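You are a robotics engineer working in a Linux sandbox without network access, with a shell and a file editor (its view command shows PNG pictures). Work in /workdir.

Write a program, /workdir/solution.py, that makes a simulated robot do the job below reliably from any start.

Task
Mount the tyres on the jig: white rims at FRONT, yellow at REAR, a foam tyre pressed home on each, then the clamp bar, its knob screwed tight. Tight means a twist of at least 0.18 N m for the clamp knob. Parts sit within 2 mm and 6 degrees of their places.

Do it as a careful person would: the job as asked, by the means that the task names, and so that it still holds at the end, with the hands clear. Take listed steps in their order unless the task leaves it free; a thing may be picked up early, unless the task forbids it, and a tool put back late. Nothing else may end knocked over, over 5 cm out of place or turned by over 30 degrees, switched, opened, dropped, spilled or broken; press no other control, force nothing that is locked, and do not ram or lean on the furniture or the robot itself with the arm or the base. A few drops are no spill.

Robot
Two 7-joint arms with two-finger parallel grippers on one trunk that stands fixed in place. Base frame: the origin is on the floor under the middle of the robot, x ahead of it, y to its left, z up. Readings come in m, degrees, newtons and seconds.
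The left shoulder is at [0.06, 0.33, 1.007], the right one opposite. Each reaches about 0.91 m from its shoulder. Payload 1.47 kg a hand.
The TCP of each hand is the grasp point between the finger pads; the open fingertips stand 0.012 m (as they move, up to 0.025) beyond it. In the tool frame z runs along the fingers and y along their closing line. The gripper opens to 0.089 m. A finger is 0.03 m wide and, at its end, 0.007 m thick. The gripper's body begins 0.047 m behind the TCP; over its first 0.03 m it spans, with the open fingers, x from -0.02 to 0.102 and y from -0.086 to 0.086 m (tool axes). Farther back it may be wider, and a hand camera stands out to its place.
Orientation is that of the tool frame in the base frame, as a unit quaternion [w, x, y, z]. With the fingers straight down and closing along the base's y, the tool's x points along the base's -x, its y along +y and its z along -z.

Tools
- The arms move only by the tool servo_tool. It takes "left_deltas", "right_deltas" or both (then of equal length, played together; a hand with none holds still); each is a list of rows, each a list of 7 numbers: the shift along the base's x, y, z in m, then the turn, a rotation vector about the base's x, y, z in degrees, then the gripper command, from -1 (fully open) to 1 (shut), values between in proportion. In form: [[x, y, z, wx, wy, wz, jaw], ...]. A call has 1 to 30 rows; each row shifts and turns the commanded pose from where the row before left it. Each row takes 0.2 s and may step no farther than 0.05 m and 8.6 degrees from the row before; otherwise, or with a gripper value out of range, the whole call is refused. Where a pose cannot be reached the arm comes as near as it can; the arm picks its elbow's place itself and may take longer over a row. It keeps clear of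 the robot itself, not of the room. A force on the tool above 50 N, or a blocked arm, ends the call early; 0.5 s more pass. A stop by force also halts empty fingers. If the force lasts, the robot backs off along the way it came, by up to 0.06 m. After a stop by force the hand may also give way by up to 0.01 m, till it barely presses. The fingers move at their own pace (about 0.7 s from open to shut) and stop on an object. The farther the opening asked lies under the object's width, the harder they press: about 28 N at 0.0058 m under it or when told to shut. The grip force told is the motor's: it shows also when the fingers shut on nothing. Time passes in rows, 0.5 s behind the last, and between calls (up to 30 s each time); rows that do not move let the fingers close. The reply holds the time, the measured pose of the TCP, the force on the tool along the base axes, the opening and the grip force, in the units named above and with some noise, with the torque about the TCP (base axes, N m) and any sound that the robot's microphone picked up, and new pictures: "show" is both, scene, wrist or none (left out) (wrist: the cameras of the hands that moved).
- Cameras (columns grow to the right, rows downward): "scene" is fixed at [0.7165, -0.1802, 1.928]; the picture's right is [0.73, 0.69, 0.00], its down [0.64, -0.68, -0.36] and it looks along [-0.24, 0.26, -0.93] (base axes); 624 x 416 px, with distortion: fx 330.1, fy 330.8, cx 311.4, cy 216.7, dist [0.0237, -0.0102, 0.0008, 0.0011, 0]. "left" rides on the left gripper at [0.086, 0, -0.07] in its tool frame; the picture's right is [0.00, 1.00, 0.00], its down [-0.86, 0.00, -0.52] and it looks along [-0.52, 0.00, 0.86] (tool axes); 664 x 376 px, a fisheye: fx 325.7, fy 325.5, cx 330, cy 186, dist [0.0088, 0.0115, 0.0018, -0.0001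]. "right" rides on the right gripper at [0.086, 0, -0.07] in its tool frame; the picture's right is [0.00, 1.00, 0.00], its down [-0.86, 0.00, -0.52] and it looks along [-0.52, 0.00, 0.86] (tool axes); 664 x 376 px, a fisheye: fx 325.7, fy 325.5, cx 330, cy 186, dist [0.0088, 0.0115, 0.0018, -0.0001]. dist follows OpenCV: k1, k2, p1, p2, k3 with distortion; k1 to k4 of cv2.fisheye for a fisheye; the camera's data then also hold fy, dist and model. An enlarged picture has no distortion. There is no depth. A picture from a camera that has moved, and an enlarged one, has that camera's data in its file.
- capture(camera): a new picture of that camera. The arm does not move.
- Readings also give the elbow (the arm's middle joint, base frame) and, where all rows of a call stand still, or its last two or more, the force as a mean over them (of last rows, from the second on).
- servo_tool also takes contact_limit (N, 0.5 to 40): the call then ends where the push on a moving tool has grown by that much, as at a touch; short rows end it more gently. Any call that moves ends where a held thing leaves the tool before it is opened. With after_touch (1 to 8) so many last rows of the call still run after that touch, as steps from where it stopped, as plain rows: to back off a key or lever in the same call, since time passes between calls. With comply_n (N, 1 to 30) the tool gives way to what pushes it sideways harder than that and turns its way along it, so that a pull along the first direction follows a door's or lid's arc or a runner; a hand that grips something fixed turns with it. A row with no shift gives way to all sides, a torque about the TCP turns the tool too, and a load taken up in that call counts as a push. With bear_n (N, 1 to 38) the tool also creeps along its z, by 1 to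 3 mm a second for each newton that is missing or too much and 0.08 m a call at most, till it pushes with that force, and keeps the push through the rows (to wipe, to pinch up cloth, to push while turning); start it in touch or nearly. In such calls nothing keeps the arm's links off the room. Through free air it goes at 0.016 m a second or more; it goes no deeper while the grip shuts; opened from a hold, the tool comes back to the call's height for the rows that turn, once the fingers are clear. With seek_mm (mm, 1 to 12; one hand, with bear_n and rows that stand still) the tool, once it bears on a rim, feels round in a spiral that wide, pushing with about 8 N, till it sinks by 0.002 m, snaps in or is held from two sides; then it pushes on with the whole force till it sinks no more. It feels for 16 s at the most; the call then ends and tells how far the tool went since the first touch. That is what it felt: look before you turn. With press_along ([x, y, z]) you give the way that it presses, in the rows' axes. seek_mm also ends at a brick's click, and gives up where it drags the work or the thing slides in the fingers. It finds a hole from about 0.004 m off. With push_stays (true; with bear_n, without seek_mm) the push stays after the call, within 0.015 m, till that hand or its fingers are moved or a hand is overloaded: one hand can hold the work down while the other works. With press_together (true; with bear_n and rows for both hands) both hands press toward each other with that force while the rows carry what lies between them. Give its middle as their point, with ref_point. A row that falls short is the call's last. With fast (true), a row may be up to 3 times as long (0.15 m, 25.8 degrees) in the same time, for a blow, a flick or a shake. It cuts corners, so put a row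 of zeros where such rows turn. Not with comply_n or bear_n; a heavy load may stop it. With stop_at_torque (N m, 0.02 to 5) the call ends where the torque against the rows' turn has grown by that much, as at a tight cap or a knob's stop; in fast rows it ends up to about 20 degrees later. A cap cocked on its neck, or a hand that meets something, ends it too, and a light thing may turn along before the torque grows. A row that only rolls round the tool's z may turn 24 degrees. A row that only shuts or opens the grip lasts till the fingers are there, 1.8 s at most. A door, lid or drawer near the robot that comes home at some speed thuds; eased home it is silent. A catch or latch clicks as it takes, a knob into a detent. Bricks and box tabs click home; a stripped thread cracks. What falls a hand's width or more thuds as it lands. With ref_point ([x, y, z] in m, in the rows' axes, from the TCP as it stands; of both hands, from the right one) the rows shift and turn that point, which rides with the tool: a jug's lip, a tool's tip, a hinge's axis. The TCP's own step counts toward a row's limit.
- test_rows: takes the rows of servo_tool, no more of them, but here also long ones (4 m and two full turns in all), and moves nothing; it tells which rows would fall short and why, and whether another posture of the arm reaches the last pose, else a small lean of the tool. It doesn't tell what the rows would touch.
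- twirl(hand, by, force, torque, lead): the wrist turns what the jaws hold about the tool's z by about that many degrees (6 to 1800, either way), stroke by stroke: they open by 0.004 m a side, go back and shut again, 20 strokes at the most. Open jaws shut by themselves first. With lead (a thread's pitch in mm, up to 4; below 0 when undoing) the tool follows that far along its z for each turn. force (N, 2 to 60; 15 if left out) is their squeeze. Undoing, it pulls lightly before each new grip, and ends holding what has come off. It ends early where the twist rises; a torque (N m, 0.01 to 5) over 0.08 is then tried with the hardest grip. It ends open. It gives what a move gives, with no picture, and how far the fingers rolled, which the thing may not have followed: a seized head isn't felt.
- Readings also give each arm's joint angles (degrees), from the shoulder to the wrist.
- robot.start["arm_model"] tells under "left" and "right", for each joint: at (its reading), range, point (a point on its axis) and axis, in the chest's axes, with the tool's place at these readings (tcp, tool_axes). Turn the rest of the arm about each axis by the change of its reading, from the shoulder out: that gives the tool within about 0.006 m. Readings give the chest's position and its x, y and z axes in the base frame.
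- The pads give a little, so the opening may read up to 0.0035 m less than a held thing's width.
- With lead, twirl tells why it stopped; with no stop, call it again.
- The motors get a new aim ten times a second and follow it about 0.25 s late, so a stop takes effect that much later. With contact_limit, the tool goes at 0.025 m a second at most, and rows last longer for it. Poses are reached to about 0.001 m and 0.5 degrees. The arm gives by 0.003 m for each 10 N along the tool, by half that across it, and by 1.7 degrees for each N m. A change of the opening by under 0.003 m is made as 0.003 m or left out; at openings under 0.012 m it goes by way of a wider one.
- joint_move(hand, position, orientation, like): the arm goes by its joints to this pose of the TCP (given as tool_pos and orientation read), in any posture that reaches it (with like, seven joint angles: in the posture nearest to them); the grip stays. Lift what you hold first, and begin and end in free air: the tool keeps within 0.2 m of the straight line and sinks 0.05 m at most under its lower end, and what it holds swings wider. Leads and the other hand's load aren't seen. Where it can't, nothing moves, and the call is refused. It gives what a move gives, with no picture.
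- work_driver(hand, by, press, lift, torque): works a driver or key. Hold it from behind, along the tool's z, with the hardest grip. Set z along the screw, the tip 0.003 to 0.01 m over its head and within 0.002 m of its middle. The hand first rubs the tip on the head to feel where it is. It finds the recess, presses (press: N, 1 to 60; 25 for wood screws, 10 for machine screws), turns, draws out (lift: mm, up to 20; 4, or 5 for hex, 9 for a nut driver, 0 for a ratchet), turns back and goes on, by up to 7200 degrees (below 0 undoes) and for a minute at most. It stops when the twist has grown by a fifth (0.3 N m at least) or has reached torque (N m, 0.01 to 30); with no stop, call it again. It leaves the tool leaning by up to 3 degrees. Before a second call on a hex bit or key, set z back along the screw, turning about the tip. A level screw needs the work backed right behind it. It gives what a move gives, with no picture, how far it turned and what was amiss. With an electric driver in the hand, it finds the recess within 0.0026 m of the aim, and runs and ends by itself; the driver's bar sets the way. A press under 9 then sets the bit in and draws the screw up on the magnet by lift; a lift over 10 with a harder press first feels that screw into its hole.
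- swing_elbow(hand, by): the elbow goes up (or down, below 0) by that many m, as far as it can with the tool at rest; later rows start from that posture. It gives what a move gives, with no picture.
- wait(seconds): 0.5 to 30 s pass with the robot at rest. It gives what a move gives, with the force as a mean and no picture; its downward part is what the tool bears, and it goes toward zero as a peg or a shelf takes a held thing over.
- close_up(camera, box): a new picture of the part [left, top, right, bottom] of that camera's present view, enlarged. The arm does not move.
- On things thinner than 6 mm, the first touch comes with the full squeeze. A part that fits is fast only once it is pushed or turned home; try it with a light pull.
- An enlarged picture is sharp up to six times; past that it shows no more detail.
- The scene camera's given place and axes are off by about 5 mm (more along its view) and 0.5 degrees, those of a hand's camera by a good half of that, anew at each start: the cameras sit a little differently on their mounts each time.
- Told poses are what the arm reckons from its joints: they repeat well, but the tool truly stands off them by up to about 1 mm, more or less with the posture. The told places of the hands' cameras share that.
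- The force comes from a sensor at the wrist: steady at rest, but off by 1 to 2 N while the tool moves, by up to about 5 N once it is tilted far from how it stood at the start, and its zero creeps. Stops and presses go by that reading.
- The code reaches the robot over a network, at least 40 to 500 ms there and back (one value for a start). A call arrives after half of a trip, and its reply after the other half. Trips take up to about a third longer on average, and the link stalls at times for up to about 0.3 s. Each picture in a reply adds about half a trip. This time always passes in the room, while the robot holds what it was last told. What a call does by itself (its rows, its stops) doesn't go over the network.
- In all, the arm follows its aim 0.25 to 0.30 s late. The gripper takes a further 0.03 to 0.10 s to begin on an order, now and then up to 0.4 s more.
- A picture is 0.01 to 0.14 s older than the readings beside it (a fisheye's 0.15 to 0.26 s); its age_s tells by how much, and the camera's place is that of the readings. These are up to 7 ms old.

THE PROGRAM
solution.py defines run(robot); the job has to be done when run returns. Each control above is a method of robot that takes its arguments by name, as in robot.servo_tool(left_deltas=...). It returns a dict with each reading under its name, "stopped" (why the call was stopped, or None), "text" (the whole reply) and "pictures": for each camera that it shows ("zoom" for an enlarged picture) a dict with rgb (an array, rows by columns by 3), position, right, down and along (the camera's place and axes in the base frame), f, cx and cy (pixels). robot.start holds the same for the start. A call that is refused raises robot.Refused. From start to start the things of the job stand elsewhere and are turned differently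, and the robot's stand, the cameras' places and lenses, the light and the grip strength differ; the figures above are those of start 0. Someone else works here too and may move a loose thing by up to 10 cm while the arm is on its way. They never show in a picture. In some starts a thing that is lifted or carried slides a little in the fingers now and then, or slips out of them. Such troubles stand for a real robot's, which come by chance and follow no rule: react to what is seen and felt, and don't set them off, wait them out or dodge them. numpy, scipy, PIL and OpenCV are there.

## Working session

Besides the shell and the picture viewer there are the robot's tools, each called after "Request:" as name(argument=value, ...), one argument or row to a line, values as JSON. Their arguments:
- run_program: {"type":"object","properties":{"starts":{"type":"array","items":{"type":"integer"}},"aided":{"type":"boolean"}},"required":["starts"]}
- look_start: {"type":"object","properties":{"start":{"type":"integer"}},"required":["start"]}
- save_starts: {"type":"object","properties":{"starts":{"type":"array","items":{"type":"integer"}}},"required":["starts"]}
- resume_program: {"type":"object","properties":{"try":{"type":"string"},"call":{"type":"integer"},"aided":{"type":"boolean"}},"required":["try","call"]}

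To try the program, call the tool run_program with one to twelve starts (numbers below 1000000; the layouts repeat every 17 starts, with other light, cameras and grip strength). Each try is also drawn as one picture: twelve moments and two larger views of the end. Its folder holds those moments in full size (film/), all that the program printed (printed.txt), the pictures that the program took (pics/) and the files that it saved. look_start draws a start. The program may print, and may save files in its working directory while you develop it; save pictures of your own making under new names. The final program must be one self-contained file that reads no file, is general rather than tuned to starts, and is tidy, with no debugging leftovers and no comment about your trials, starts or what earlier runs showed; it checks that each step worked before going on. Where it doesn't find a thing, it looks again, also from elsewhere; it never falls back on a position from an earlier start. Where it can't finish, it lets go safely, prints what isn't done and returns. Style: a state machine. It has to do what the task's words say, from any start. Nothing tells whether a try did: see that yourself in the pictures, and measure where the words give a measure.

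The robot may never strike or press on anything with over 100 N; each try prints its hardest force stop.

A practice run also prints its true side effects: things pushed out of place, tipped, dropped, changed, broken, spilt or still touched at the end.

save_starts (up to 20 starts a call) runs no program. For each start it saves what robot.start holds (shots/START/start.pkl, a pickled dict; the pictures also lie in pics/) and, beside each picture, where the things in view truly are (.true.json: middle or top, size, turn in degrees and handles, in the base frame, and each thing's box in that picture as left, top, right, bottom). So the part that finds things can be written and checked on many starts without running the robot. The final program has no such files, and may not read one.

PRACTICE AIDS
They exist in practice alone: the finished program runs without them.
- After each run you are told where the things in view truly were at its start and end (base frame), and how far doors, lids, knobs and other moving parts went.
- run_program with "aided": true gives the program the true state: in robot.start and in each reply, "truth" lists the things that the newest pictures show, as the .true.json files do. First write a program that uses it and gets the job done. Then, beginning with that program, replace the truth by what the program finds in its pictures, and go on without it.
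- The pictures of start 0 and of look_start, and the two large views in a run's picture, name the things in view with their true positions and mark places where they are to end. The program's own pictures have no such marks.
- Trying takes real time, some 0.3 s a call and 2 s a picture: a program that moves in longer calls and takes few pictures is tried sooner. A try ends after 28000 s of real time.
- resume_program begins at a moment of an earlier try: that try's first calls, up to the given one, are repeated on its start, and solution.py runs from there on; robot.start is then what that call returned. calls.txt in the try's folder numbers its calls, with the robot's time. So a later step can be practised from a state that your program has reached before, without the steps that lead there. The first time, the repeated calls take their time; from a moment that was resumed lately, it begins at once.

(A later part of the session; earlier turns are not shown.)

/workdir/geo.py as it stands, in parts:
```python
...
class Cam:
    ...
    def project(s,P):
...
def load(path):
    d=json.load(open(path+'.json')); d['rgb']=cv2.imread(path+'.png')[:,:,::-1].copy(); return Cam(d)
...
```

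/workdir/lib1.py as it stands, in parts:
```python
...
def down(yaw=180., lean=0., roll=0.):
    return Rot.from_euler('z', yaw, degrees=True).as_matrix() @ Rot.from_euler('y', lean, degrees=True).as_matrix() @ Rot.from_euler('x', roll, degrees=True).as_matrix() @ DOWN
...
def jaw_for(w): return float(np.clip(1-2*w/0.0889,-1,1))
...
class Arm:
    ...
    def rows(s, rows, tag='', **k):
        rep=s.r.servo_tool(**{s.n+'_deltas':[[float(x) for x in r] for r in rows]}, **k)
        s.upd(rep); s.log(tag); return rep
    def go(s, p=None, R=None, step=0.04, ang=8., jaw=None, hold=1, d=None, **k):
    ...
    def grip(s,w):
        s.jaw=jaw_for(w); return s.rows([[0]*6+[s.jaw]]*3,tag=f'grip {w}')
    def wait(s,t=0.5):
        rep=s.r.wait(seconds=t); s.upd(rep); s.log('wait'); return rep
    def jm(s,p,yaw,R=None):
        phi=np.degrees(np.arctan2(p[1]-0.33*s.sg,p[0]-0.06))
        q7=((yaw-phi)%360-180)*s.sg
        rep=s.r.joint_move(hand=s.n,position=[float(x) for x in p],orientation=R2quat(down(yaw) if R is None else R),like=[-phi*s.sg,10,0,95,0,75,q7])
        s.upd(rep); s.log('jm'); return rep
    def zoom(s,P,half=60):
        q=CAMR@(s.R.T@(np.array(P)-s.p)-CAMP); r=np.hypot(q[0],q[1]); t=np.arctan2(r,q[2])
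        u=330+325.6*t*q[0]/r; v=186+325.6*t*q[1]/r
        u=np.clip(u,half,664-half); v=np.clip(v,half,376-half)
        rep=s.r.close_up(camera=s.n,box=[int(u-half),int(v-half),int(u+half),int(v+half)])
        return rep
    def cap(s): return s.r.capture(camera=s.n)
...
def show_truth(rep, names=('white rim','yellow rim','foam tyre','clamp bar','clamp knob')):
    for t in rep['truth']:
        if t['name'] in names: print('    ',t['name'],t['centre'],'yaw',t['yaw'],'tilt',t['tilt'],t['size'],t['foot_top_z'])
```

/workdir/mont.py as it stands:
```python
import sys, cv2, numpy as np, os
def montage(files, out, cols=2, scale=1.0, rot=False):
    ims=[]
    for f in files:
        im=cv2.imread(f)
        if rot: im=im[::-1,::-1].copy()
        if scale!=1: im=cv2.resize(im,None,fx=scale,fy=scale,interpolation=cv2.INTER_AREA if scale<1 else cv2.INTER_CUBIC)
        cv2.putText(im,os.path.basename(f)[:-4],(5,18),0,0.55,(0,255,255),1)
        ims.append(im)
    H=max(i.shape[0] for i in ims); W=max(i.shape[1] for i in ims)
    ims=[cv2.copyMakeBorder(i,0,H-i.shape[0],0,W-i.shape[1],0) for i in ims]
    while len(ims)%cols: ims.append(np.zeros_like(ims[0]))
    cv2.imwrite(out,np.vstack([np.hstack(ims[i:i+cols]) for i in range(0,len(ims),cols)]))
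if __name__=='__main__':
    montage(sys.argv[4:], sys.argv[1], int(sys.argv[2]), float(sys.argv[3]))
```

View /workdir/v/a.png

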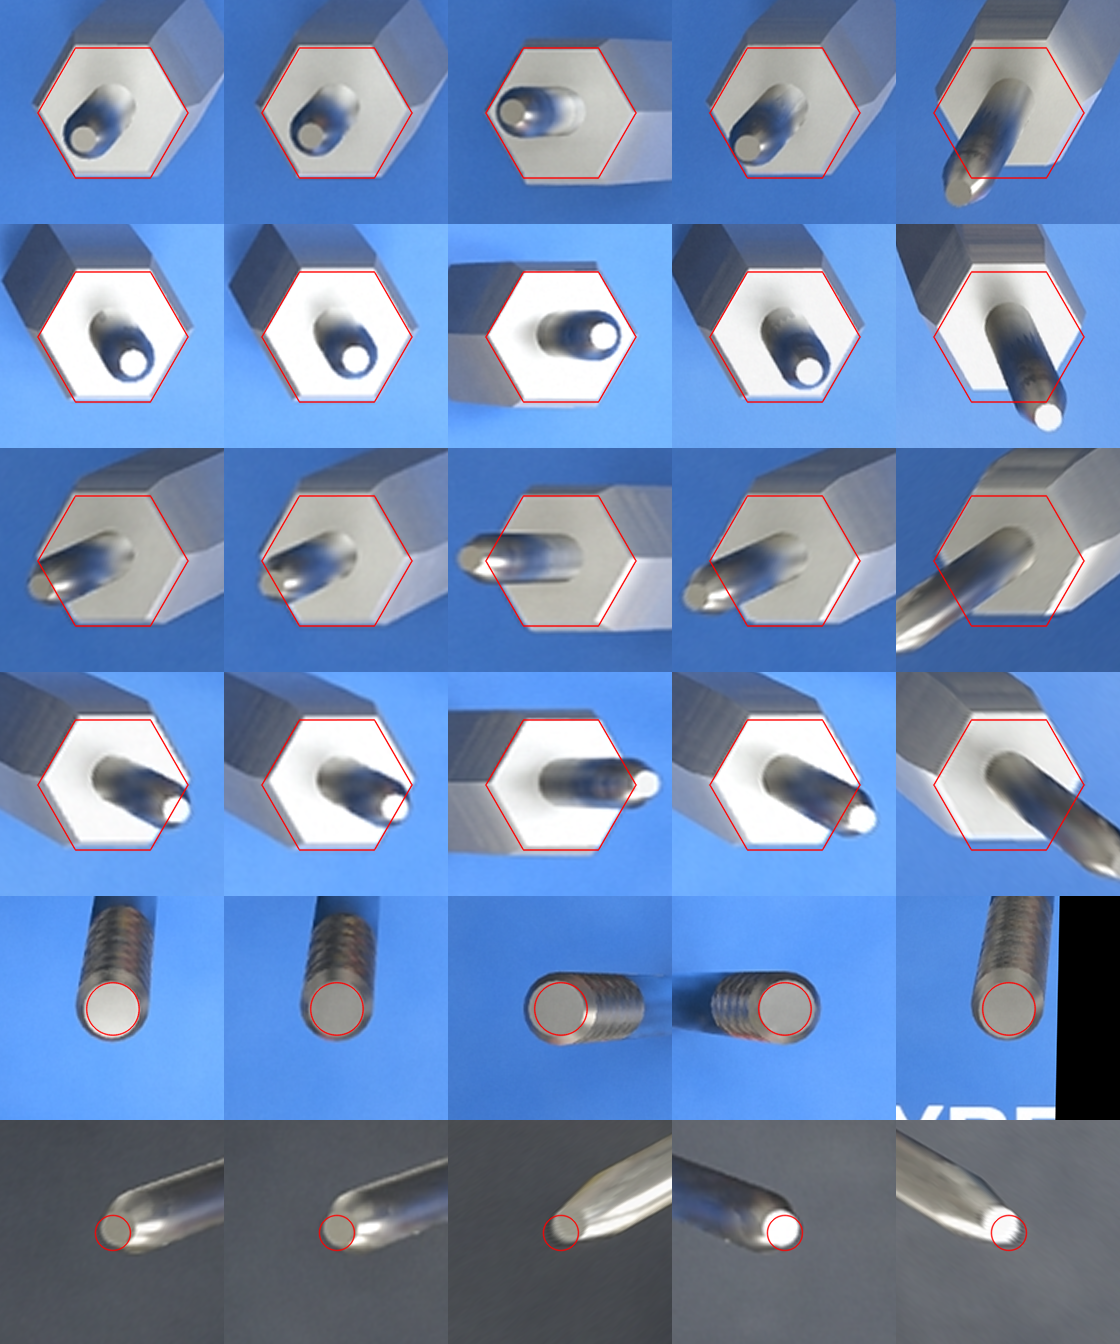

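```bash
cd /workdir; cat >> lib1.py <<'EOF'
def settle(A,p,R,n=4,tol=0.0002):
    for i in range(n):
        e=np.array(p)-A.p; w=Rot.from_matrix(R@A.R.T).as_rotvec(degrees=True)
        if np.abs(e).max()<tol and np.abs(w).max()<0.15: break
        A.rows([list(e)+list(w)+[A.jaw]]+[[0]*6+[A.jaw]]*2,tag='settle')
EOF
cat lib1.py > solution.py; cat >> solution.py <<'EOF'

def run(robot):
    L=Arm(robot,'left'); R=Arm(robot,'right')
    PX,PY=0.5835,0.0804
    R.jm([0.35,-0.35,1.05],180)
    L.jm([0.45,0.25,1.0],180)
    L.go([0.481,0.198,0.89],down(263),hold=1)
    L.wait(); L.wait(1.0)
    for k in range(3):
        L.rows([[0.0003,0,0,0,0,0,-1]]+[[0]*6+[-1]]*2,tag='dx .3')
    for k in range(3):
        L.rows([[-0.0003,0,0,0,0,0,-1]]+[[0]*6+[-1]]*2,tag='dx -.3')
    for k in range(3):
        L.rows([[0,0.0003,0,0,0,0.2,-1]]+[[0]*6+[-1]]*2,tag='dy .3')
    for k in range(3):
        L.rows([[0,-0.0003,0,0,0,-0.2,-1]]+[[0]*6+[-1]]*2,tag='dy -.3')
    L.grip(0.066)
    L.go([0.481,0.198,0.853],down(263),step=0.01)
    settle(L,[0.481,0.198,0.853],down(263))
    L.grip(0.0)
    L.go([0.481,0.198,0.92])
    L.go([PX,PY+0.1243,0.92],down(240))
    L.go([PX,PY+0.1243,0.892],down(240))
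    settle(L,[PX,PY+0.1243,0.892],down(240))
    show_truth(L.cap(),['white rim']); L.zoom(L.p-[0,0,0.02],130)
    L.go(d=[0,0,-0.012],step=0.004,contact_limit=5,hold=0)
    for k in range(9):
        rep=L.go(d=[0,0,-0.002],hold=2)
        if L.F[2]>12: break
    show_truth(L.cap(),['white rim']); L.zoom(L.p-[0,0,0.02],130)
    L.grip(0.062)
    show_truth(L.cap(),['white rim'])
    L.go(d=[0,0,0.05])
    show_truth(L.cap(),['white rim']); L.zoom([PX,PY+0.1243,0.85],100)
EOF
```

```text
(no output)
```

Request:
run_program(
  starts=[3],
  aided=true,
)

```text
start 3: the program ran to its end; ended at 69 s after 50 calls; force stops 0; side effects: none; picture: runs/004_start3/film.png
truly, at the start (base frame, m): white rim middle [0.481, 0.198, 0.833], turned -97.0 degrees; white rim middle [0.618, 0.301, 0.833], turned -18.0 degrees; yellow rim middle [0.611, 0.438, 0.833], turned -55.0 degrees; yellow rim middle [0.466, 0.302, 0.833], turned -61.0 degrees; clamp bar middle [0.416, 0.056, 0.825], turned -89.0 degrees; foam tyre middle [0.487, -0.133, 0.832], turned -113.0 degrees; foam tyre middle [0.481, -0.276, 0.832], turned -123.0 degrees; foam tyre middle [0.617, -0.161, 0.832], turned -67.0 degrees; foam tyre middle [0.602, -0.287, 0.832], turned -85.0 degrees; clamp knob middle [0.479, 0.105, 0.83], turned 110.0 degrees; lid middle [0.77, 0.37, 0.983], turned -90.0 degrees; fuel bottle middle [0.77, 0.37, 0.904], turned -90.0 degrees
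truly, at the end (base frame, m): white rim middle [0.585, 0.204, 0.849], turned -120.0 degrees; white rim middle [0.618, 0.301, 0.833], turned -18.0 degrees; yellow rim middle [0.611, 0.438, 0.833], turned -55.0 degrees; yellow rim middle [0.466, 0.302, 0.833], turned -61.0 degrees; clamp bar middle [0.416, 0.056, 0.825], turned -89.0 degrees; foam tyre middle [0.487, -0.133, 0.832], turned -113.0 degrees; foam tyre middle [0.481, -0.276, 0.832], turned -123.0 degrees; foam tyre middle [0.617, -0.161, 0.832], turned -67.0 degrees; foam tyre middle [0.602, -0.287, 0.832], turned -85.0 degrees; clamp knob middle [0.479, 0.105, 0.83], turned 110.0 degrees; fuel bottle middle [0.77, 0.37, 0.904], turned -90.0 degrees; lid middle [0.77, 0.37, 0.983], turned -90.0 degrees; lid middle [0.83, 0.29, 0.903], turned -90.0 degrees; shock oil bottle middle [0.83, 0.29, 0.864], turned -90.0 degrees; lab beaker middle [0.86, 0.19, 0.867], turned -90.0 degrees; receiver battery middle [0.895, 0.025, 0.827], turned -105.0 degrees
truly, parts that move: front left steering knuckle turns from -18 (shut) to 18 (open) degrees: -0 at the start, -0 to -0 on the way, -0 at the end
18, 0.301, 0.833] yaw -18.0 tilt 0 [0.054, 0.054, 0.026] [0.82, 0.846]
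51.5 l  p[0.5831 0.205  0.8795] e[-120.3    0.3    0.2] F[-0.2  0.3 -0.1] T[-0.04 -0.03  0.  ] op 0.0501 g 28.1 q[6.3, 18.1, 7.8, 109.0, -3.4, 52.8, 75.5]  
52.9 l  p[0.5832 0.2049 0.8777] e[-120.3    0.3    0.3] F[ 0.   0.2 -0.2] T[-0.04 -0.01 -0.01] op 0.0501 g 27.8 q[6.3, 18.2, 7.8, 109.1, -3.4, 52.5, 75.5]  
54.2 l  p[0.5831 0.205  0.8757] e[-120.3    0.3    0.3] F[0.1 0.  0. ] T[-0.02  0.01  0.  ] op 0.0501 g 27.6 q[6.4, 18.4, 7.8, 109.2, -3.4, 52.2, 75.6]  
55.5 l  p[0.5833 0.2051 0.8735] e[-120.3    0.3    0.3] F[-0.1  0.1 -0.1] T[-0.03 -0.01  0.  ] op 0.0501 g 28.0 q[6.4, 18.6, 7.8, 109.4, -3.5, 52.0, 75.6]  
56.9 l  p[0.5837 0.2047 0.8719] e[-120.3    0.3    0.3] F[ 0.3 -0.1  0.5] T[-0.03 -0.03  0.  ] op 0.0501 g 28.0 q[6.4, 18.8, 7.8, 109.4, -3.5, 51.7, 75.6]  
58.3 l  p[0.5842 0.2044 0.8707] e[-120.3    0.4    0.4] F[ 1.9 -0.8  1.9] T[-0.06 -0.06  0.  ] op 0.0501 g 27.9 q[6.4, 18.9, 7.8, 109.4, -3.5, 51.4, 75.6]  
59.6 l  p[0.5845 0.2041 0.8698] e[-120.3    0.4    0.6] F[ 2.7 -0.7  3.3] T[-0.07 -0.09  0.01] op 0.0501 g 27.4 q[6.5, 18.9, 7.8, 109.6, -3.5, 51.0, 75.7]  
61.0 l  p[0.5849 0.204  0.8693] e[-120.3    0.4    0.6] F[ 1.7 -1.3  5.5] T[-0.08 -0.06  0.01] op 0.0501 g 28.3 q[6.4, 19.0, 7.8, 109.6, -3.5, 50.9, 75.6]  
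62.3 l  p[0.5849 0.2042 0.8692] e[-120.3    0.4    0.6] F[-0.1 -0.8  8. ] T[-0.06 -0.01  0.  ] op 0.0501 g 28.3 q[6.4, 19.1, 7.8, 109.5, -3.5, 51.0, 75.6]  
63.7 l  p[0.5849 0.2042 0.8692] e[-120.3    0.4    0.6] F[-2.1 -0.3 11.5] T[-0.05  0.03  0.  ] op 0.0501 g 27.3 q[6.4, 19.1, 7.7, 109.5, -3.5, 51.0, 75.6]  
     white rim [0.585, 0.204, 0.849] yaw -120.0 tilt 1 [0.054, 0.054, 0.026] [0.836, 0.862]
     white rim [0.618, 0.301, 0.833] yaw -18.0 tilt 0 [0.054, 0.054, 0.026] [0.82, 0.846]
66.7 l grip 0.062 p[0.5849 0.2042 0.8694] e[-120.3    0.4    0.6] F[0.  0.2 0. ] T[-0.05  0.01  0.  ] op 0.0621 g 0.0 q[6.5, 19.0, 7.7, 109.5, -3.5, 51.0, 75.6]  
     white rim [0.585, 0.204, 0.849] yaw -120.0 tilt 1 [0.054, 0.054, 0.026] [0.836, 0.863]
     white rim [0.618, 0.301, 0.833] yaw -18.0 tilt 0 [0.054, 0.054, 0.026] [0.82, 0.846]
68.4 l  p[0.5837 0.2051 0.9116] e[-120.3    0.     0.2] F[0.1 0.3 0. ] T[-0.05  0.01  0.01] op 0.0621 g 0.0 q[6.3, 15.9, 7.8, 106.4, -2.6, 57.6, 74.9]  
     white rim [0.585, 0.204, 0.849] yaw -120.0 tilt 1 [0.054, 0.054, 0.026] [0.836, 0.863]
     white rim [0.618, 0.301, 0.833] yaw -18.0 tilt 0 [0.054, 0.054, 0.026] [0.82, 0.846]
```

```bash
cd /workdir; D=$(ls -d runs/* | tail -1); echo $D; head -32 $D/printed.txt | cut -c1-150; ls $D/pics | grep png | tr '\n' ' '; python3 mont.py v/a.png 3 0.7 $D/pics/*zoom.png
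```

```text
runs/004_start3
3.5 r jm p[ 0.3497 -0.3494  1.0497] e[179.8   0.1  -0.1] F[-0.1  0.2  0.2] T[-0.02 -0.02  0.  ] op 0.0888 g 0.1 q[-3.3, -37.4, -0.5, 136.1, -0.2, 81.2
7.3 l jm p[0.4497 0.2502 0.9995] e[-179.9    0.1   -0.1] F[-0.1  0.2 -0.1] T[-0.02 -0.01  0.  ] op 0.0888 g 0.1 q[11.4, -15.0, 0.2, 127.1, -0.1, 67.8,
10.5 l  p[0.4805 0.1978 0.8901] e[-97.1  -0.1   0.2] F[-0.3  0.4  0.1] T[-0.05 -0.05 -0.01] op 0.0888 g 0.1 q[8.3, 0.2, 9.2, 130.3, 0.0, 49.4, 100.3] 
11.7 l wait p[0.4806 0.1979 0.8903] e[-97.1  -0.1   0.2] F[-0.3  0.3  0.1] T[-0.05 -0.04  0.  ] op 0.0888 g 0.0 q[8.3, 0.1, 9.1, 130.3, 0.1, 49.4, 100
13.4 l wait p[0.4806 0.1979 0.8903] e[-97.1  -0.1   0.2] F[-0.3  0.3  0.1] T[-0.05 -0.05 -0.01] op 0.0888 g 0.0 q[8.3, 0.1, 9.1, 130.3, 0.1, 49.4, 100
14.7 l dx .3 p[0.4806 0.1979 0.8903] e[-97.1  -0.1   0.2] F[-0.3  0.3  0.1] T[-0.04 -0.04  0.  ] op 0.0888 g 0.1 q[8.3, 0.1, 9.1, 130.3, 0.1, 49.4, 10
16.1 l dx .3 p[0.4816 0.198  0.8904] e[-97.1  -0.1   0.2] F[-0.1  0.4  0. ] T[-0.07 -0.02  0.  ] op 0.0888 g 0.1 q[8.2, 0.3, 9.1, 130.1, 0.0, 49.4, 10
17.4 l dx .3 p[0.4816 0.198  0.8905] e[-97.1  -0.1   0.2] F[-0.2  0.5  0.1] T[-0.07 -0.04  0.  ] op 0.0888 g 0.0 q[8.2, 0.3, 9.1, 130.1, 0.0, 49.4, 10
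18.8 l dx -.3 p[0.4816 0.198  0.8905] e[-97.1  -0.1   0.2] F[-0.2  0.4  0. ] T[-0.06 -0.03  0.  ] op 0.0888 g 0.1 q[8.2, 0.3, 9.1, 130.1, 0.0, 49.4, 1
20.1 l dx -.3 p[0.4816 0.198  0.8905] e[-97.1  -0.1   0.2] F[-0.3  0.4 -0.1] T[-0.06 -0.05  0.  ] op 0.0888 g 0.0 q[8.2, 0.3, 9.1, 130.1, 0.0, 49.4, 1
21.5 l dx -.3 p[0.4806 0.1977 0.8904] e[-97.1  -0.1   0.2] F[-0.2  0.4 -0.1] T[-0.06 -0.03  0.  ] op 0.0888 g 0.0 q[8.3, 0.1, 9.1, 130.3, 0.1, 49.4, 1
22.8 l dy .3 p[0.4807 0.1988 0.8903] e[-97.1  -0.1   0.2] F[ 0.   0.4 -0.2] T[-0.07  0.    0.  ] op 0.0888 g 0.2 q[8.2, 0.0, 9.1, 130.4, 0.1, 49.4, 10
24.2 l dy .3 p[0.4807 0.1987 0.8903] e[-96.6  -0.2   0.2] F[-0.1  0.3 -0.3] T[-0.05 -0.01  0.  ] op 0.0888 g 0.1 q[8.2, 0.0, 9.1, 130.4, 0.1, 49.4, 10
25.5 l dy .3 p[0.4807 0.1987 0.8903] e[-96.6  -0.2   0.2] F[ 0.   0.3 -0.2] T[-0.04  0.02  0.  ] op 0.0888 g 0.0 q[8.2, 0.0, 9.1, 130.4, 0.1, 49.4, 10
26.9 l dy -.3 p[0.4807 0.1987 0.8903] e[-96.6  -0.2   0.2] F[ 0.   0.3 -0.2] T[-0.05  0.01  0.  ] op 0.0888 g 0.1 q[8.2, 0.0, 9.1, 130.4, 0.1, 49.4, 1
28.3 l dy -.3 p[0.4807 0.1987 0.8903] e[-96.6  -0.2   0.2] F[ 0.1  0.3 -0.1] T[-0.05  0.01  0.  ] op 0.0888 g 0.0 q[8.2, 0.0, 9.1, 130.4, 0.1, 49.4, 1
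29.6 l dy -.3 p[0.4807 0.1987 0.8903] e[-97.1  -0.2   0.2] F[ 0.   0.2 -0.1] T[-0.04  0.01  0.  ] op 0.0888 g 0.0 q[8.2, 0.0, 9.1, 130.4, 0.1, 49.4, 1
31.2 l grip 0.066 p[0.4806 0.1979 0.8903] e[-97.1  -0.2   0.2] F[-0.1  0.2 -0.2] T[-0.04  0.    0.  ] op 0.066 g 0.0 q[8.3, 0.1, 9.1, 130.3, 0.1, 49.4
33.0 l  p[0.481  0.1985 0.8523] e[-97.1  -0.1  -0.1] F[-0.1  0.3  0. ] T[-0.05 -0.01  0.  ] op 0.066 g 0.2 q[8.3, 4.2, 9.0, 132.6, -0.8, 43.2, 100.9] 
34.3 l settle p[0.4808 0.1973 0.8534] e[-97.1  -0.1  -0.1] F[ 0.   0.3 -0.1] T[-0.05 -0.01  0.  ] op 0.066 g 0.0 q[8.4, 4.1, 9.1, 132.4, -0.8, 43.4, 1
35.7 l settle p[0.4817 0.198  0.8533] e[-96.8   0.2  -0. ] F[-0.2  0.4  0. ] T[-0.07 -0.04  0.  ] op 0.066 g 0.0 q[8.4, 4.3, 9.1, 132.2, -1.2, 43.6, 1
37.0 l settle p[0.4806 0.1981 0.8524] e[-96.8   0.2  -0. ] F[-0.2  0.4  0. ] T[-0.07 -0.03  0.01] op 0.066 g 0.1 q[8.5, 4.2, 9.1, 132.5, -1.2, 43.4, 1
38.4 l settle p[0.4815 0.1985 0.8535] e[-97.3  -0.2   0.1] F[ 0.   0.1 -0.1] T[-0.03  0.    0.  ] op 0.066 g 0.0 q[8.2, 4.1, 9.0, 132.5, -0.5, 43.3, 1
39.9 l grip 0.0 p[0.4814 0.1985 0.8534] e[-97.3  -0.2   0.1] F[ 0.   0.  -0.1] T[-0.01  0.   -0.01] op 0.0501 g 28.0 q[8.3, 4.1, 9.0, 132.5, -0.5, 43.
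41.3 l  p[0.4807 0.198  0.9204] e[-97.3  -0.3   0. ] F[ 0.   0.4 -0.2] T[-0.05  0.01  0.01] op 0.0501 g 27.6 q[8.2, -2.4, 9.0, 127.7, 0.8, 54.6, 99.5]
42.9 l  p[0.5836 0.2044 0.9193] e[-119.7    0.2    0.3] F[ 0.1  0.1 -0.3] T[-0.01  0.   -0.01] op 0.0501 g 28.3 q[6.2, 15.4, 8.2, 105.8, -2.8, 58.6, 7
44.0 l  p[0.583  0.2049 0.892 ] e[-119.7    0.1   -0.1] F[ 0.   0.3 -0.3] T[-0.04  0.    0.  ] op 0.0501 g 27.7 q[6.2, 17.4, 8.0, 107.7, -3.0, 55.3, 7
45.4 l settle p[0.584  0.2049 0.8918] e[-120.3    0.1   -0.1] F[ 0.   0.2 -0.3] T[-0.02  0.01  0.  ] op 0.0501 g 28.0 q[6.2, 17.6, 8.0, 107.4, -3.0, 5
46.8 l settle p[0.5841 0.2038 0.893 ] e[-120.3    0.1   -0.1] F[ 0.   0.2 -0.3] T[-0.03  0.   -0.01] op 0.0501 g 28.6 q[6.2, 17.5, 8.0, 107.2, -3.0, 5
48.1 l settle p[0.5828 0.2052 0.8919] e[-119.7   -0.5    0.1] F[ 0.   0.2 -0.2] T[-0.04 -0.01  0.  ] op 0.0501 g 28.0 q[6.0, 17.3, 8.0, 107.9, -2.4, 5
49.5 l settle p[0.5837 0.2052 0.8919] e[-120.3    0.3    0.3] F[-0.1  0.1 -0.2] T[-0.02 -0.01 -0.01] op 0.0501 g 28.0 q[6.2, 17.2, 8.0, 108.0, -3.2, 5
     white rim [0.584, 0.205, 0.872] yaw -120.0 tilt 1 [0.054, 0.054, 0.026] [0.858, 0.885]
000_left.png 000_right.png 000_scene.png 040_left.png 041_zoom.png 055_left.png 056_zoom.png 058_left.png 060_left.png 061_zoom.png 
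```

View /workdir/v/a.png

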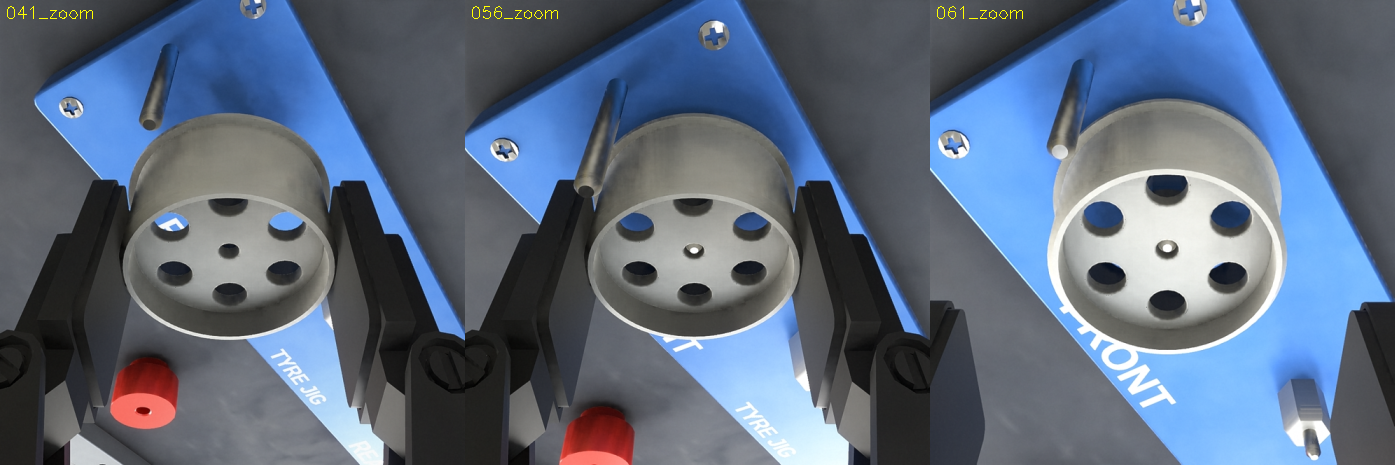

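```bash
cd /workdir; cat > t8.py <<'EOF'
from geo import *
import copy
from scipy.optimize import least_squares
np.set_printoptions(precision=2,suppress=True,linewidth=170)
x=np.load('mount3b.npy')
def corr(c):
    c2=copy.copy(c); c2.c=c.c+c.R.T@x[:3]*1e-3; c2.R=Rot.from_rotvec(x[3:6],degrees=True).as_matrix()@c.R; return c2
def circle(r,z,n,c=(0,0)):
    a=np.arange(n)*2*np.pi/n
    return np.stack([c[0]+r*np.cos(a),c[1]+r*np.sin(a),np.full(n,z)],1),np.stack([-np.sin(a),np.cos(a),0*a],1)
def rim(d):
    ro,ri,zw,rh,Rh,rc,rf=d*1e-3
    parts=[circle(ro,.026,90),circle(ri,.026,90),circle(rc,zw,16),circle(rf,0,90)]+[circle(rh,zw,24,(Rh*np.cos(k*np.pi/3),Rh*np.sin(k*np.pi/3))) for k in range(6)]
    lab=np.concatenate([np.full(len(p[0]),i) for i,p in enumerate(parts)])
    return np.vstack([p[0] for p in parts]),np.vstack([p[1] for p in parts]),lab
def fit(c,p0,d0,freed=False,show=None):
    img=cv2.GaussianBlur(np.sqrt(c.rgb.astype(np.float32)+4),(0,0),1.0)
    v=np.r_[p0,d0]
    def world(v):
        P,T,lab=rim(v[6:]); R=Rot.from_euler('ZYX',v[3:6],degrees=True).as_matrix()
        return P@R.T+v[:3]*1e-3,T@R.T,lab,R,P
    for w in (10,7,5,3,3):
        W,T,lab,R,P=world(v); eye=R.T@(c.c-v[:3]*1e-3)
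        s=(0.026-P[:,2])/(eye[2]-P[:,2]); X=P+(eye-P)*s[:,None]
        vis=np.where(lab==3,(P[:,:2]*(eye-P)[:,:2]).sum(1)>0,(lab<2)|(np.hypot(X[:,0],X[:,1])<0.023))
        uv=c.project(W); t=c.project(W+T*1e-4)-uv; n=np.stack([t[:,1],-t[:,0]],1); n/=np.linalg.norm(n,axis=1,keepdims=True)
        o=np.arange(-w-1,w+1.01,0.5); S=(uv[:,None]+n[:,None]*o[None,:,None]).astype(np.float32)
        pr=cv2.remap(img,S[...,0],S[...,1],cv2.INTER_LINEAR); g=np.linalg.norm(pr[:,2:]-pr[:,:-2],axis=2)
        k=np.argmax(g[:,1:-1],1)+1; i=np.arange(len(k)); a,b,cc=g[i,k-1],g[i,k],g[i,k+1]
        ok=vis&(b>0.25)&(b>a)&(b>cc); off=o[k+1]+0.25*(a-cc)/np.minimum(a-2*b+cc,-1e-9)
        E=uv+n*off[:,None]
        nf=12 if freed and w<6 else 6
        fr=list(range(6))+(list(range(7,13)) if nf>6 else [])
        def f(u):
            vv=v.copy(); vv[fr]=u; return ((c.project(world(vv)[0])-E)*n).sum(1)[ok]
        r=least_squares(f,v[fr],loss='cauchy',f_scale=w/6); v[fr]=r.x
    if show:
        im=c.rgb[:,:,::-1].copy()
        for p in c.project(world(v)[0])[vis]: cv2.circle(im,tuple(np.int32(p*16)),16,(0,0,255),-1,16,4)
        cv2.imwrite(show,im)
    return v,np.median(np.abs(r.fun)),ok.sum()
d0=np.array([25,23.5,20,4,15.5,2.2,27.])
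if __name__=='__main__':
    c=corr(load('runs/003_start3/pics/049_zoom')); print(fit(c,[479,197.7,820.5,-97,0,0],d0,True,'v/f1.png'))
    c=corr(load('runs/003_start3/pics/058_zoom')); print(fit(c,[479.5,197.5,918,-97,0,0],d0,True,'v/f2.png'))
    c=corr(load('runs/004_start3/pics/041_zoom')); print(fit(c,[583,204.5,859,-120,0,0],d0,True,'v/f3.png'))
    c=corr(load('runs/004_start3/pics/061_zoom')); print(fit(c,[583.5,204.5,837,-120,0,0],d0,True,'v/f4.png'))
EOF
python3 t8.py; python3 mont.py v/a.png 2 0.8 v/f[1-4].png
```

```text
(array([478.89, 198.19, 819.6 , -96.9 ,   0.16,   0.1 ,  25.  ,  23.65,  19.71,   4.38,  15.73,   2.47,  26.38]), np.float64(0.3502524326439249), np.int64(303))
(array([476.19, 198.24, 915.03, -96.92,   0.51,  -0.23,  25.  ,  23.66,  18.52,   4.57,  16.3 ,   2.59,  29.  ]), np.float64(0.19970718696331718), np.int64(347))
(array([ 580.54,  202.23,  855.79, -119.88,    1.64,   -0.16,   25.  ,   25.  ,   19.22,    4.59,   16.37,    2.63,   28.64]), np.float64(0.4154342624598243), np.int64(348))
(array([ 583.62,  204.  ,  835.54, -119.88,    0.61,    0.23,   25.  ,   23.56,   19.82,    4.4 ,   15.69,    2.49,   27.  ]), np.float64(0.33379798600362487), np.int64(320))
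```

View /workdir/v/a.png

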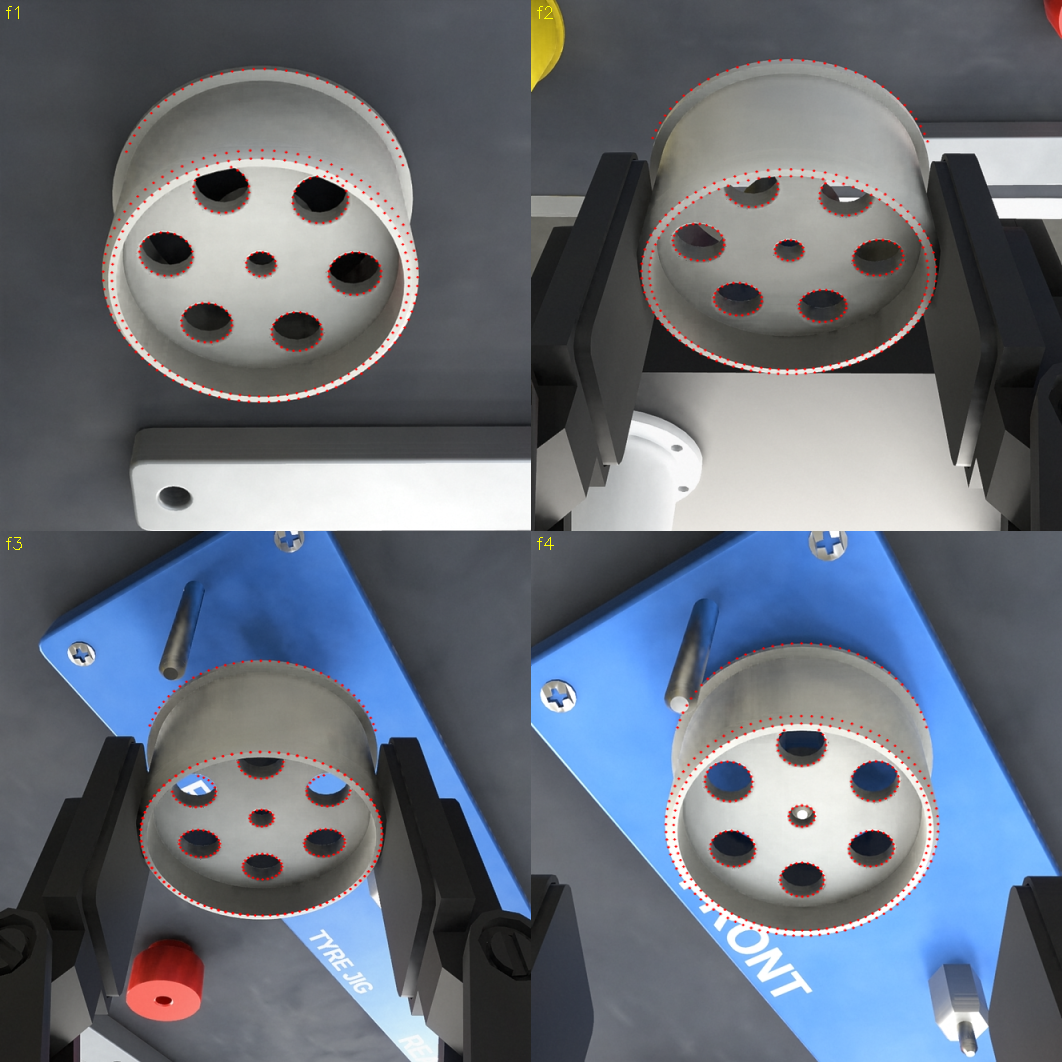

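```bash
cd /workdir; cat > t9.py <<'EOF'
from t8 import *
def hough(c,ctr,rs,zs,R=np.eye(3),sq=True):
    img=cv2.GaussianBlur(np.sqrt(c.rgb.astype(np.float32)+4),(0,0),0.8)
    gx=cv2.Sobel(img,cv2.CV_32F,1,0)/8; gy=cv2.Sobel(img,cv2.CV_32F,0,1)/8
    H=np.zeros((len(zs),len(rs)))
    a=np.arange(180)*2*np.pi/180; U=np.stack([np.cos(a),np.sin(a),0*a],1)@R.T; T=np.stack([-np.sin(a),np.cos(a),0*a],1)@R.T
    for i,z in enumerate(zs):
        W=ctr+R[:,2]*z+rs[:,None,None]*U[None]
        uv=c.project(W); t=c.project(W+T*1e-4)-uv; n=np.stack([t[...,1],-t[...,0]],-1); n/=np.linalg.norm(n,axis=-1,keepdims=True)
        uv=uv.astype(np.float32)
        g=cv2.remap(gx,uv[...,0],uv[...,1],1)*n[...,:1]+cv2.remap(gy,uv[...,0],uv[...,1],1)*n[...,1:]
        H[i]=np.sqrt(np.linalg.norm(g,axis=2)).mean(1)
    return H
def draw(H,rs,zs,k=4):
    from scipy.ndimage import maximum_filter
    pk=np.argwhere((H==maximum_filter(H,7)))
    pk=sorted(pk,key=lambda p:-H[tuple(p)])[:8]
    print([(round(rs[j]*1e3,2),round(zs[i]*1e3,2),round(H[i,j],2)) for i,j in pk])
    im=cv2.applyColorMap(np.uint8(255*(H-H.min())/(H.max()-H.min())),cv2.COLORMAP_INFERNO)[::-1]
    return cv2.resize(im,None,fx=k,fy=k,interpolation=0)
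if __name__=='__main__':
    rs=np.arange(21,29,0.1)*1e-3; zs=np.arange(-2,29,0.15)*1e-3
    ims=[]
    for f,ctr in (('runs/003_start3/pics/049_zoom',[478.89,198.19,819.6]),('runs/004_start3/pics/061_zoom',[583.62,204,835.54])):
        c=corr(load(f)); ims.append(draw(hough(c,np.array(ctr)*1e-3,rs,zs),rs,zs))
    im=cv2.imread('runs/003_start3/pics/049_zoom.png')
    a=cv2.resize(im[70:277,250:400],None,fx=4,fy=4,interpolation=2)
    cv2.imwrite('v/a.png',np.hstack([i[:828] for i in ims]+[a]))
EOF
python3 t9.py | sed 's/np.float64//g'
```

```text
[((22.8), (26.95), (1.51)), ((24.0), (27.1), (1.31)), ((25.2), (25.75), (1.24)), ((23.2), (28.0), (1.13)), ((27.3), (2.35), (1.02)), ((23.6), (26.05), (0.93)), ((25.4), (24.25), (0.84)), ((25.2), (2.2), (0.69))]
[((22.6), (27.25), (1.36)), ((23.3), (26.35), (1.12)), ((23.9), (27.4), (0.99)), ((25.2), (25.75), (0.78)), ((27.4), (1.45), (0.77)), ((27.3), (2.65), (0.75)), ((25.4), (23.95), (0.72)), ((28.5), (5.8), (0.59))]
```

View /workdir/v/a.png

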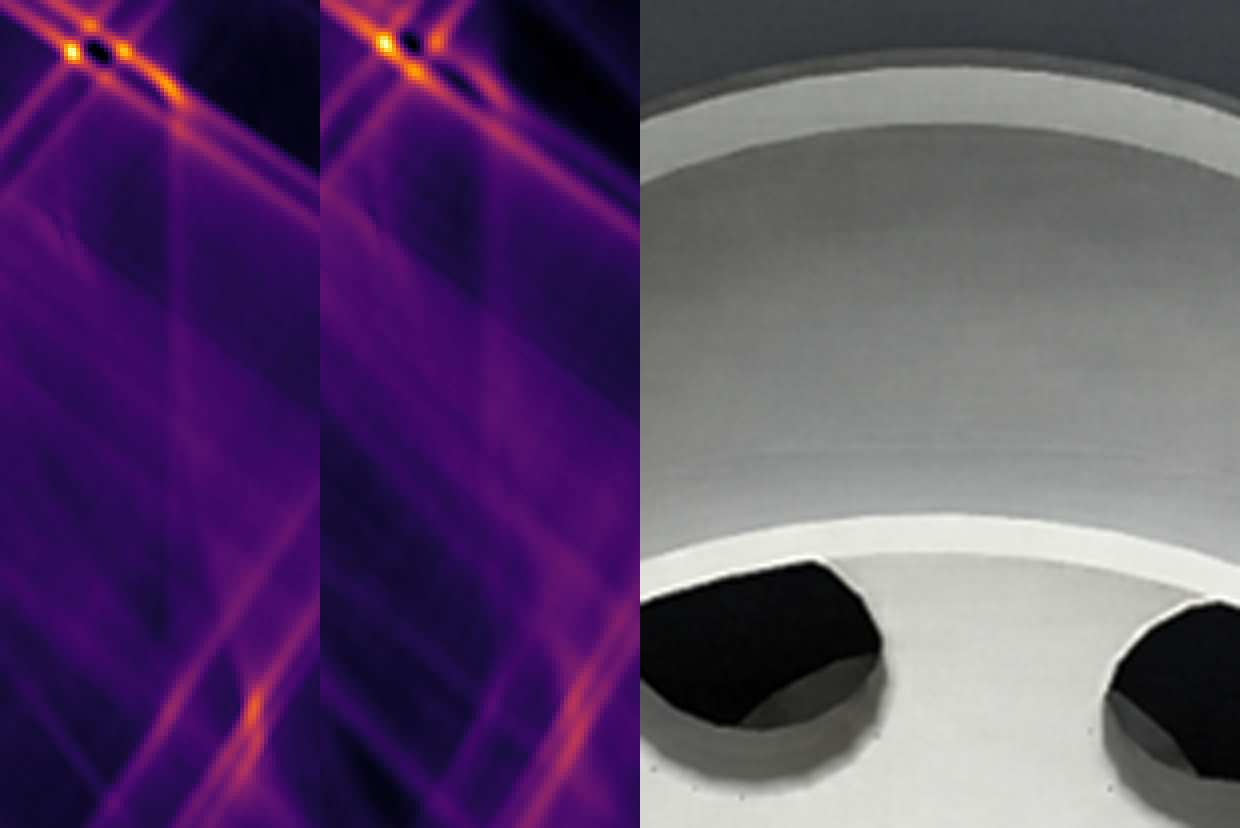

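```bash
cd /workdir; cat > t10.py <<'EOF'
from t8 import corr,circle,load,np,cv2,Rot,least_squares
def rim(d):
    ro,ri,zw,rh,Rh,rc,zf,rb=d*1e-3
    parts=[circle(ro,.026,90),circle(ri,.026,90),circle(rc,zw,16),circle(.027,0,90),circle(.027,zf,90),circle(rb,zf,90)]+[circle(rh,zw,24,(Rh*np.cos(k*np.pi/3),Rh*np.sin(k*np.pi/3))) for k in range(6)]
    lab=np.concatenate([np.full(len(p[0]),i) for i,p in enumerate(parts)])
    return np.vstack([p[0] for p in parts]),np.vstack([p[1] for p in parts]),lab
def world(v,d):
    P,T,lab=rim(d); R=Rot.from_euler('ZYX',v[3:6],degrees=True).as_matrix()
    return P@R.T+v[:3]*1e-3,T@R.T,lab,R,P
def edges(c,v,d,w):
    img=cv2.GaussianBlur(np.sqrt(c.rgb.astype(np.float32)+4),(0,0),0.8)
    W,T,lab,R,P=world(v,d); eye=R.T@(c.c-v[:3]*1e-3)
    s=(0.026-P[:,2])/(eye[2]-P[:,2]); X=P+(eye-P)*s[:,None]
    vis=np.where((lab>=3)&(lab<=5),(P[:,:2]*(eye-P)[:,:2]).sum(1)>0,(lab<2)|(np.hypot(X[:,0],X[:,1])<0.022))
    uv=c.project(W); t=c.project(W+T*1e-4)-uv; n=np.stack([t[:,1],-t[:,0]],1); n/=np.linalg.norm(n,axis=1,keepdims=True)
    o=np.arange(-w-1,w+1.01,0.5); S=(uv[:,None]+n[:,None]*o[None,:,None]).astype(np.float32)
    pr=cv2.remap(img,S[...,0],S[...,1],cv2.INTER_LINEAR); g=np.linalg.norm(pr[:,2:]-pr[:,:-2],axis=2)
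    pk=(g[:,1:-1]>g[:,:-2])&(g[:,1:-1]>=g[:,2:])&(g[:,1:-1]>0.2)
    sc=np.where(pk,np.sqrt(g[:,1:-1])*np.exp(-0.5*(o[2:-2]/(0.6*w))**2),0)
    k=np.argmax(sc,1)+1; i=np.arange(len(k)); a,b,cc=g[i,k-1],g[i,k],g[i,k+1]
    ok=vis&(sc.max(1)>0); off=o[k+1]+0.25*(a-cc)/np.minimum(a-2*b+cc,-1e-9)
    return uv+n*off[:,None],n,ok,vis
data=[('runs/003_start3/pics/049_zoom',[479.8,198.2,821.3,-96.9,0,0]),('runs/003_start3/pics/058_zoom',[480,198.1,918.7,-96.9,0,0]),('runs/004_start3/pics/041_zoom',[582.8,205.6,859.5,-119.9,0.6,0]),('runs/004_start3/pics/061_zoom',[584.1,204.8,837.3,-119.9,0.6,0])]
cams=[corr(load(f)) for f,_ in data]; V=np.array([v for _,v in data]); d=np.array([23.8,22.6,18.8,4.35,15.55,2.45,1.5,25])
for w in (8,6,5,4,3,3,2.5,2.5):
    ed=[edges(c,v,d,w) for c,v in zip(cams,V)]
    def f(u):
        dd=u[24:] if w<5 else d
        return np.concatenate([((c.project(world(v,dd)[0])-E)*n).sum(1)[ok] for c,v,(E,n,ok,_) in zip(cams,u[:24].reshape(4,6),ed)])
    r=least_squares(f,np.r_[V.ravel(),d],loss='cauchy',f_scale=w/5); V=r.x[:24].reshape(4,6); d=r.x[24:]
print(V,d,np.median(np.abs(r.fun)))
for i,(c,v,e) in enumerate(zip(cams,V,ed)):
    im=c.rgb[:,:,::-1].copy()
    for p in c.project(world(v,d)[0])[e[3]]: cv2.circle(im,tuple(np.int32(p*16)),16,(0,0,255),-1,16,4)
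    cv2.imwrite(f'v/f{i+1}.png',im)
EOF
python3 t10.py;  python3 mont.py v/a.png 2 0.8 v/f[1-4].png
```

```text
[[ 479.43  198.15  821.3   -97.29    0.09    0.01]
 [ 480.46  198.26  918.81  -97.61    0.39   -0.03]
 [ 582.43  205.19  859.25 -120.31    0.93    0.07]
 [ 583.88  204.41  836.79 -120.28    0.77    0.3 ]] [-2.42e+07 -2.23e+07 -4.49e+07 -3.70e+06  4.90e+06  1.10e+08  1.61e+08  9.14e+07] 0.3407277315855034/workdir/t10.py:34: RuntimeWarning: invalid value encountered in cast
  for p in c.project(world(v,d)[0])[e[3]]: cv2.circle(im,tuple(np.int32(p*16)),16,(0,0,255),-1,16,4)
```

View /workdir/v/a.png

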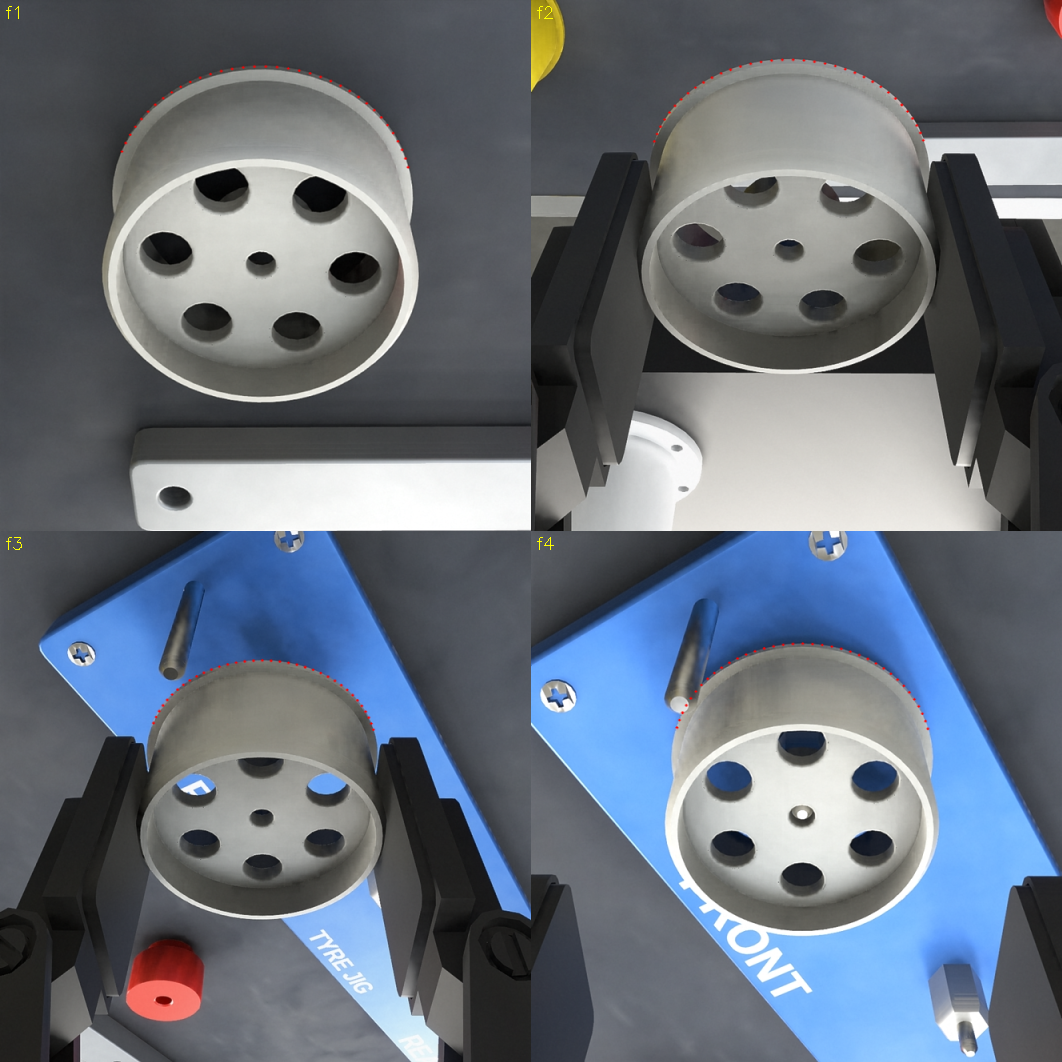

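```bash
cd /workdir; sed -i 's/for c,v,(E,n,ok,_) in zip(cams,u\[:24\].reshape(4,6),ed)\])/for c,v,(E,n,ok,_) in zip(cams,u[:24].reshape(4,6),ed)]+[0.3*(u[24:]-d)])/' t10.py; python3 t10.py; cat lib1.py > solution.py; cat >> solution.py <<'EOF'

def run(robot):
    L=Arm(robot,'left',jaw_for(0.062)); R=Arm(robot,'right')
    PX,PY=0.5850,0.0800
    L.go([PX,PY+0.1243,0.8692],down(240),step=0.01)
    L.grip(0.0)
    L.go(d=[0,0,-0.002],hold=2)
    for k in range(6):
        L.rows([[0,0,0,0,0,2.5,1]]*2+[[0]*6+[1]]*2)
    for k in range(6):
        L.go(d=[0,0,-0.002],hold=2)
        if L.F[2]>12: break
    L.grip(0.062)
    L.go(d=[0,0,0.05])
    show_truth(L.cap(),['white rim']); L.zoom([PX,PY+0.1243,0.85],100)
    L.go([0.55,0.1,0.93],down(200),jaw=jaw_for(0.08))
    T=np.array([0.487,-0.133,0.832])
    L.go(T+[0,0,0.06],down(180))
    L.zoom(T,110)
    L.go(T+[0,0,0.018],step=0.01)
    L.zoom(T,130)
    for w in (0.064,0.061,0.058,0.054,0.048):
        L.grip(w); L.zoom(T,130)
    L.grip(0.064); L.grip(0.059)
    L.go(T+[0,0,0.1]); show_truth(L.cap(),['foam tyre']); L.zoom(L.p-[0,0,0.02],130)
EOF
```

```text
[[ 479.71  198.15  821.71  -96.87    0.07   -0.09]
 [ 480.54  198.17  918.79  -96.92    0.52   -0.24]
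 [ 582.6   205.64  860.23 -119.86    0.54   -0.16]
 [ 584.04  204.74  837.72 -119.9     0.62    0.21]] [23.8  22.53 18.86  4.35 15.54  2.46  1.52 24.98] 0.16918034985383515
```

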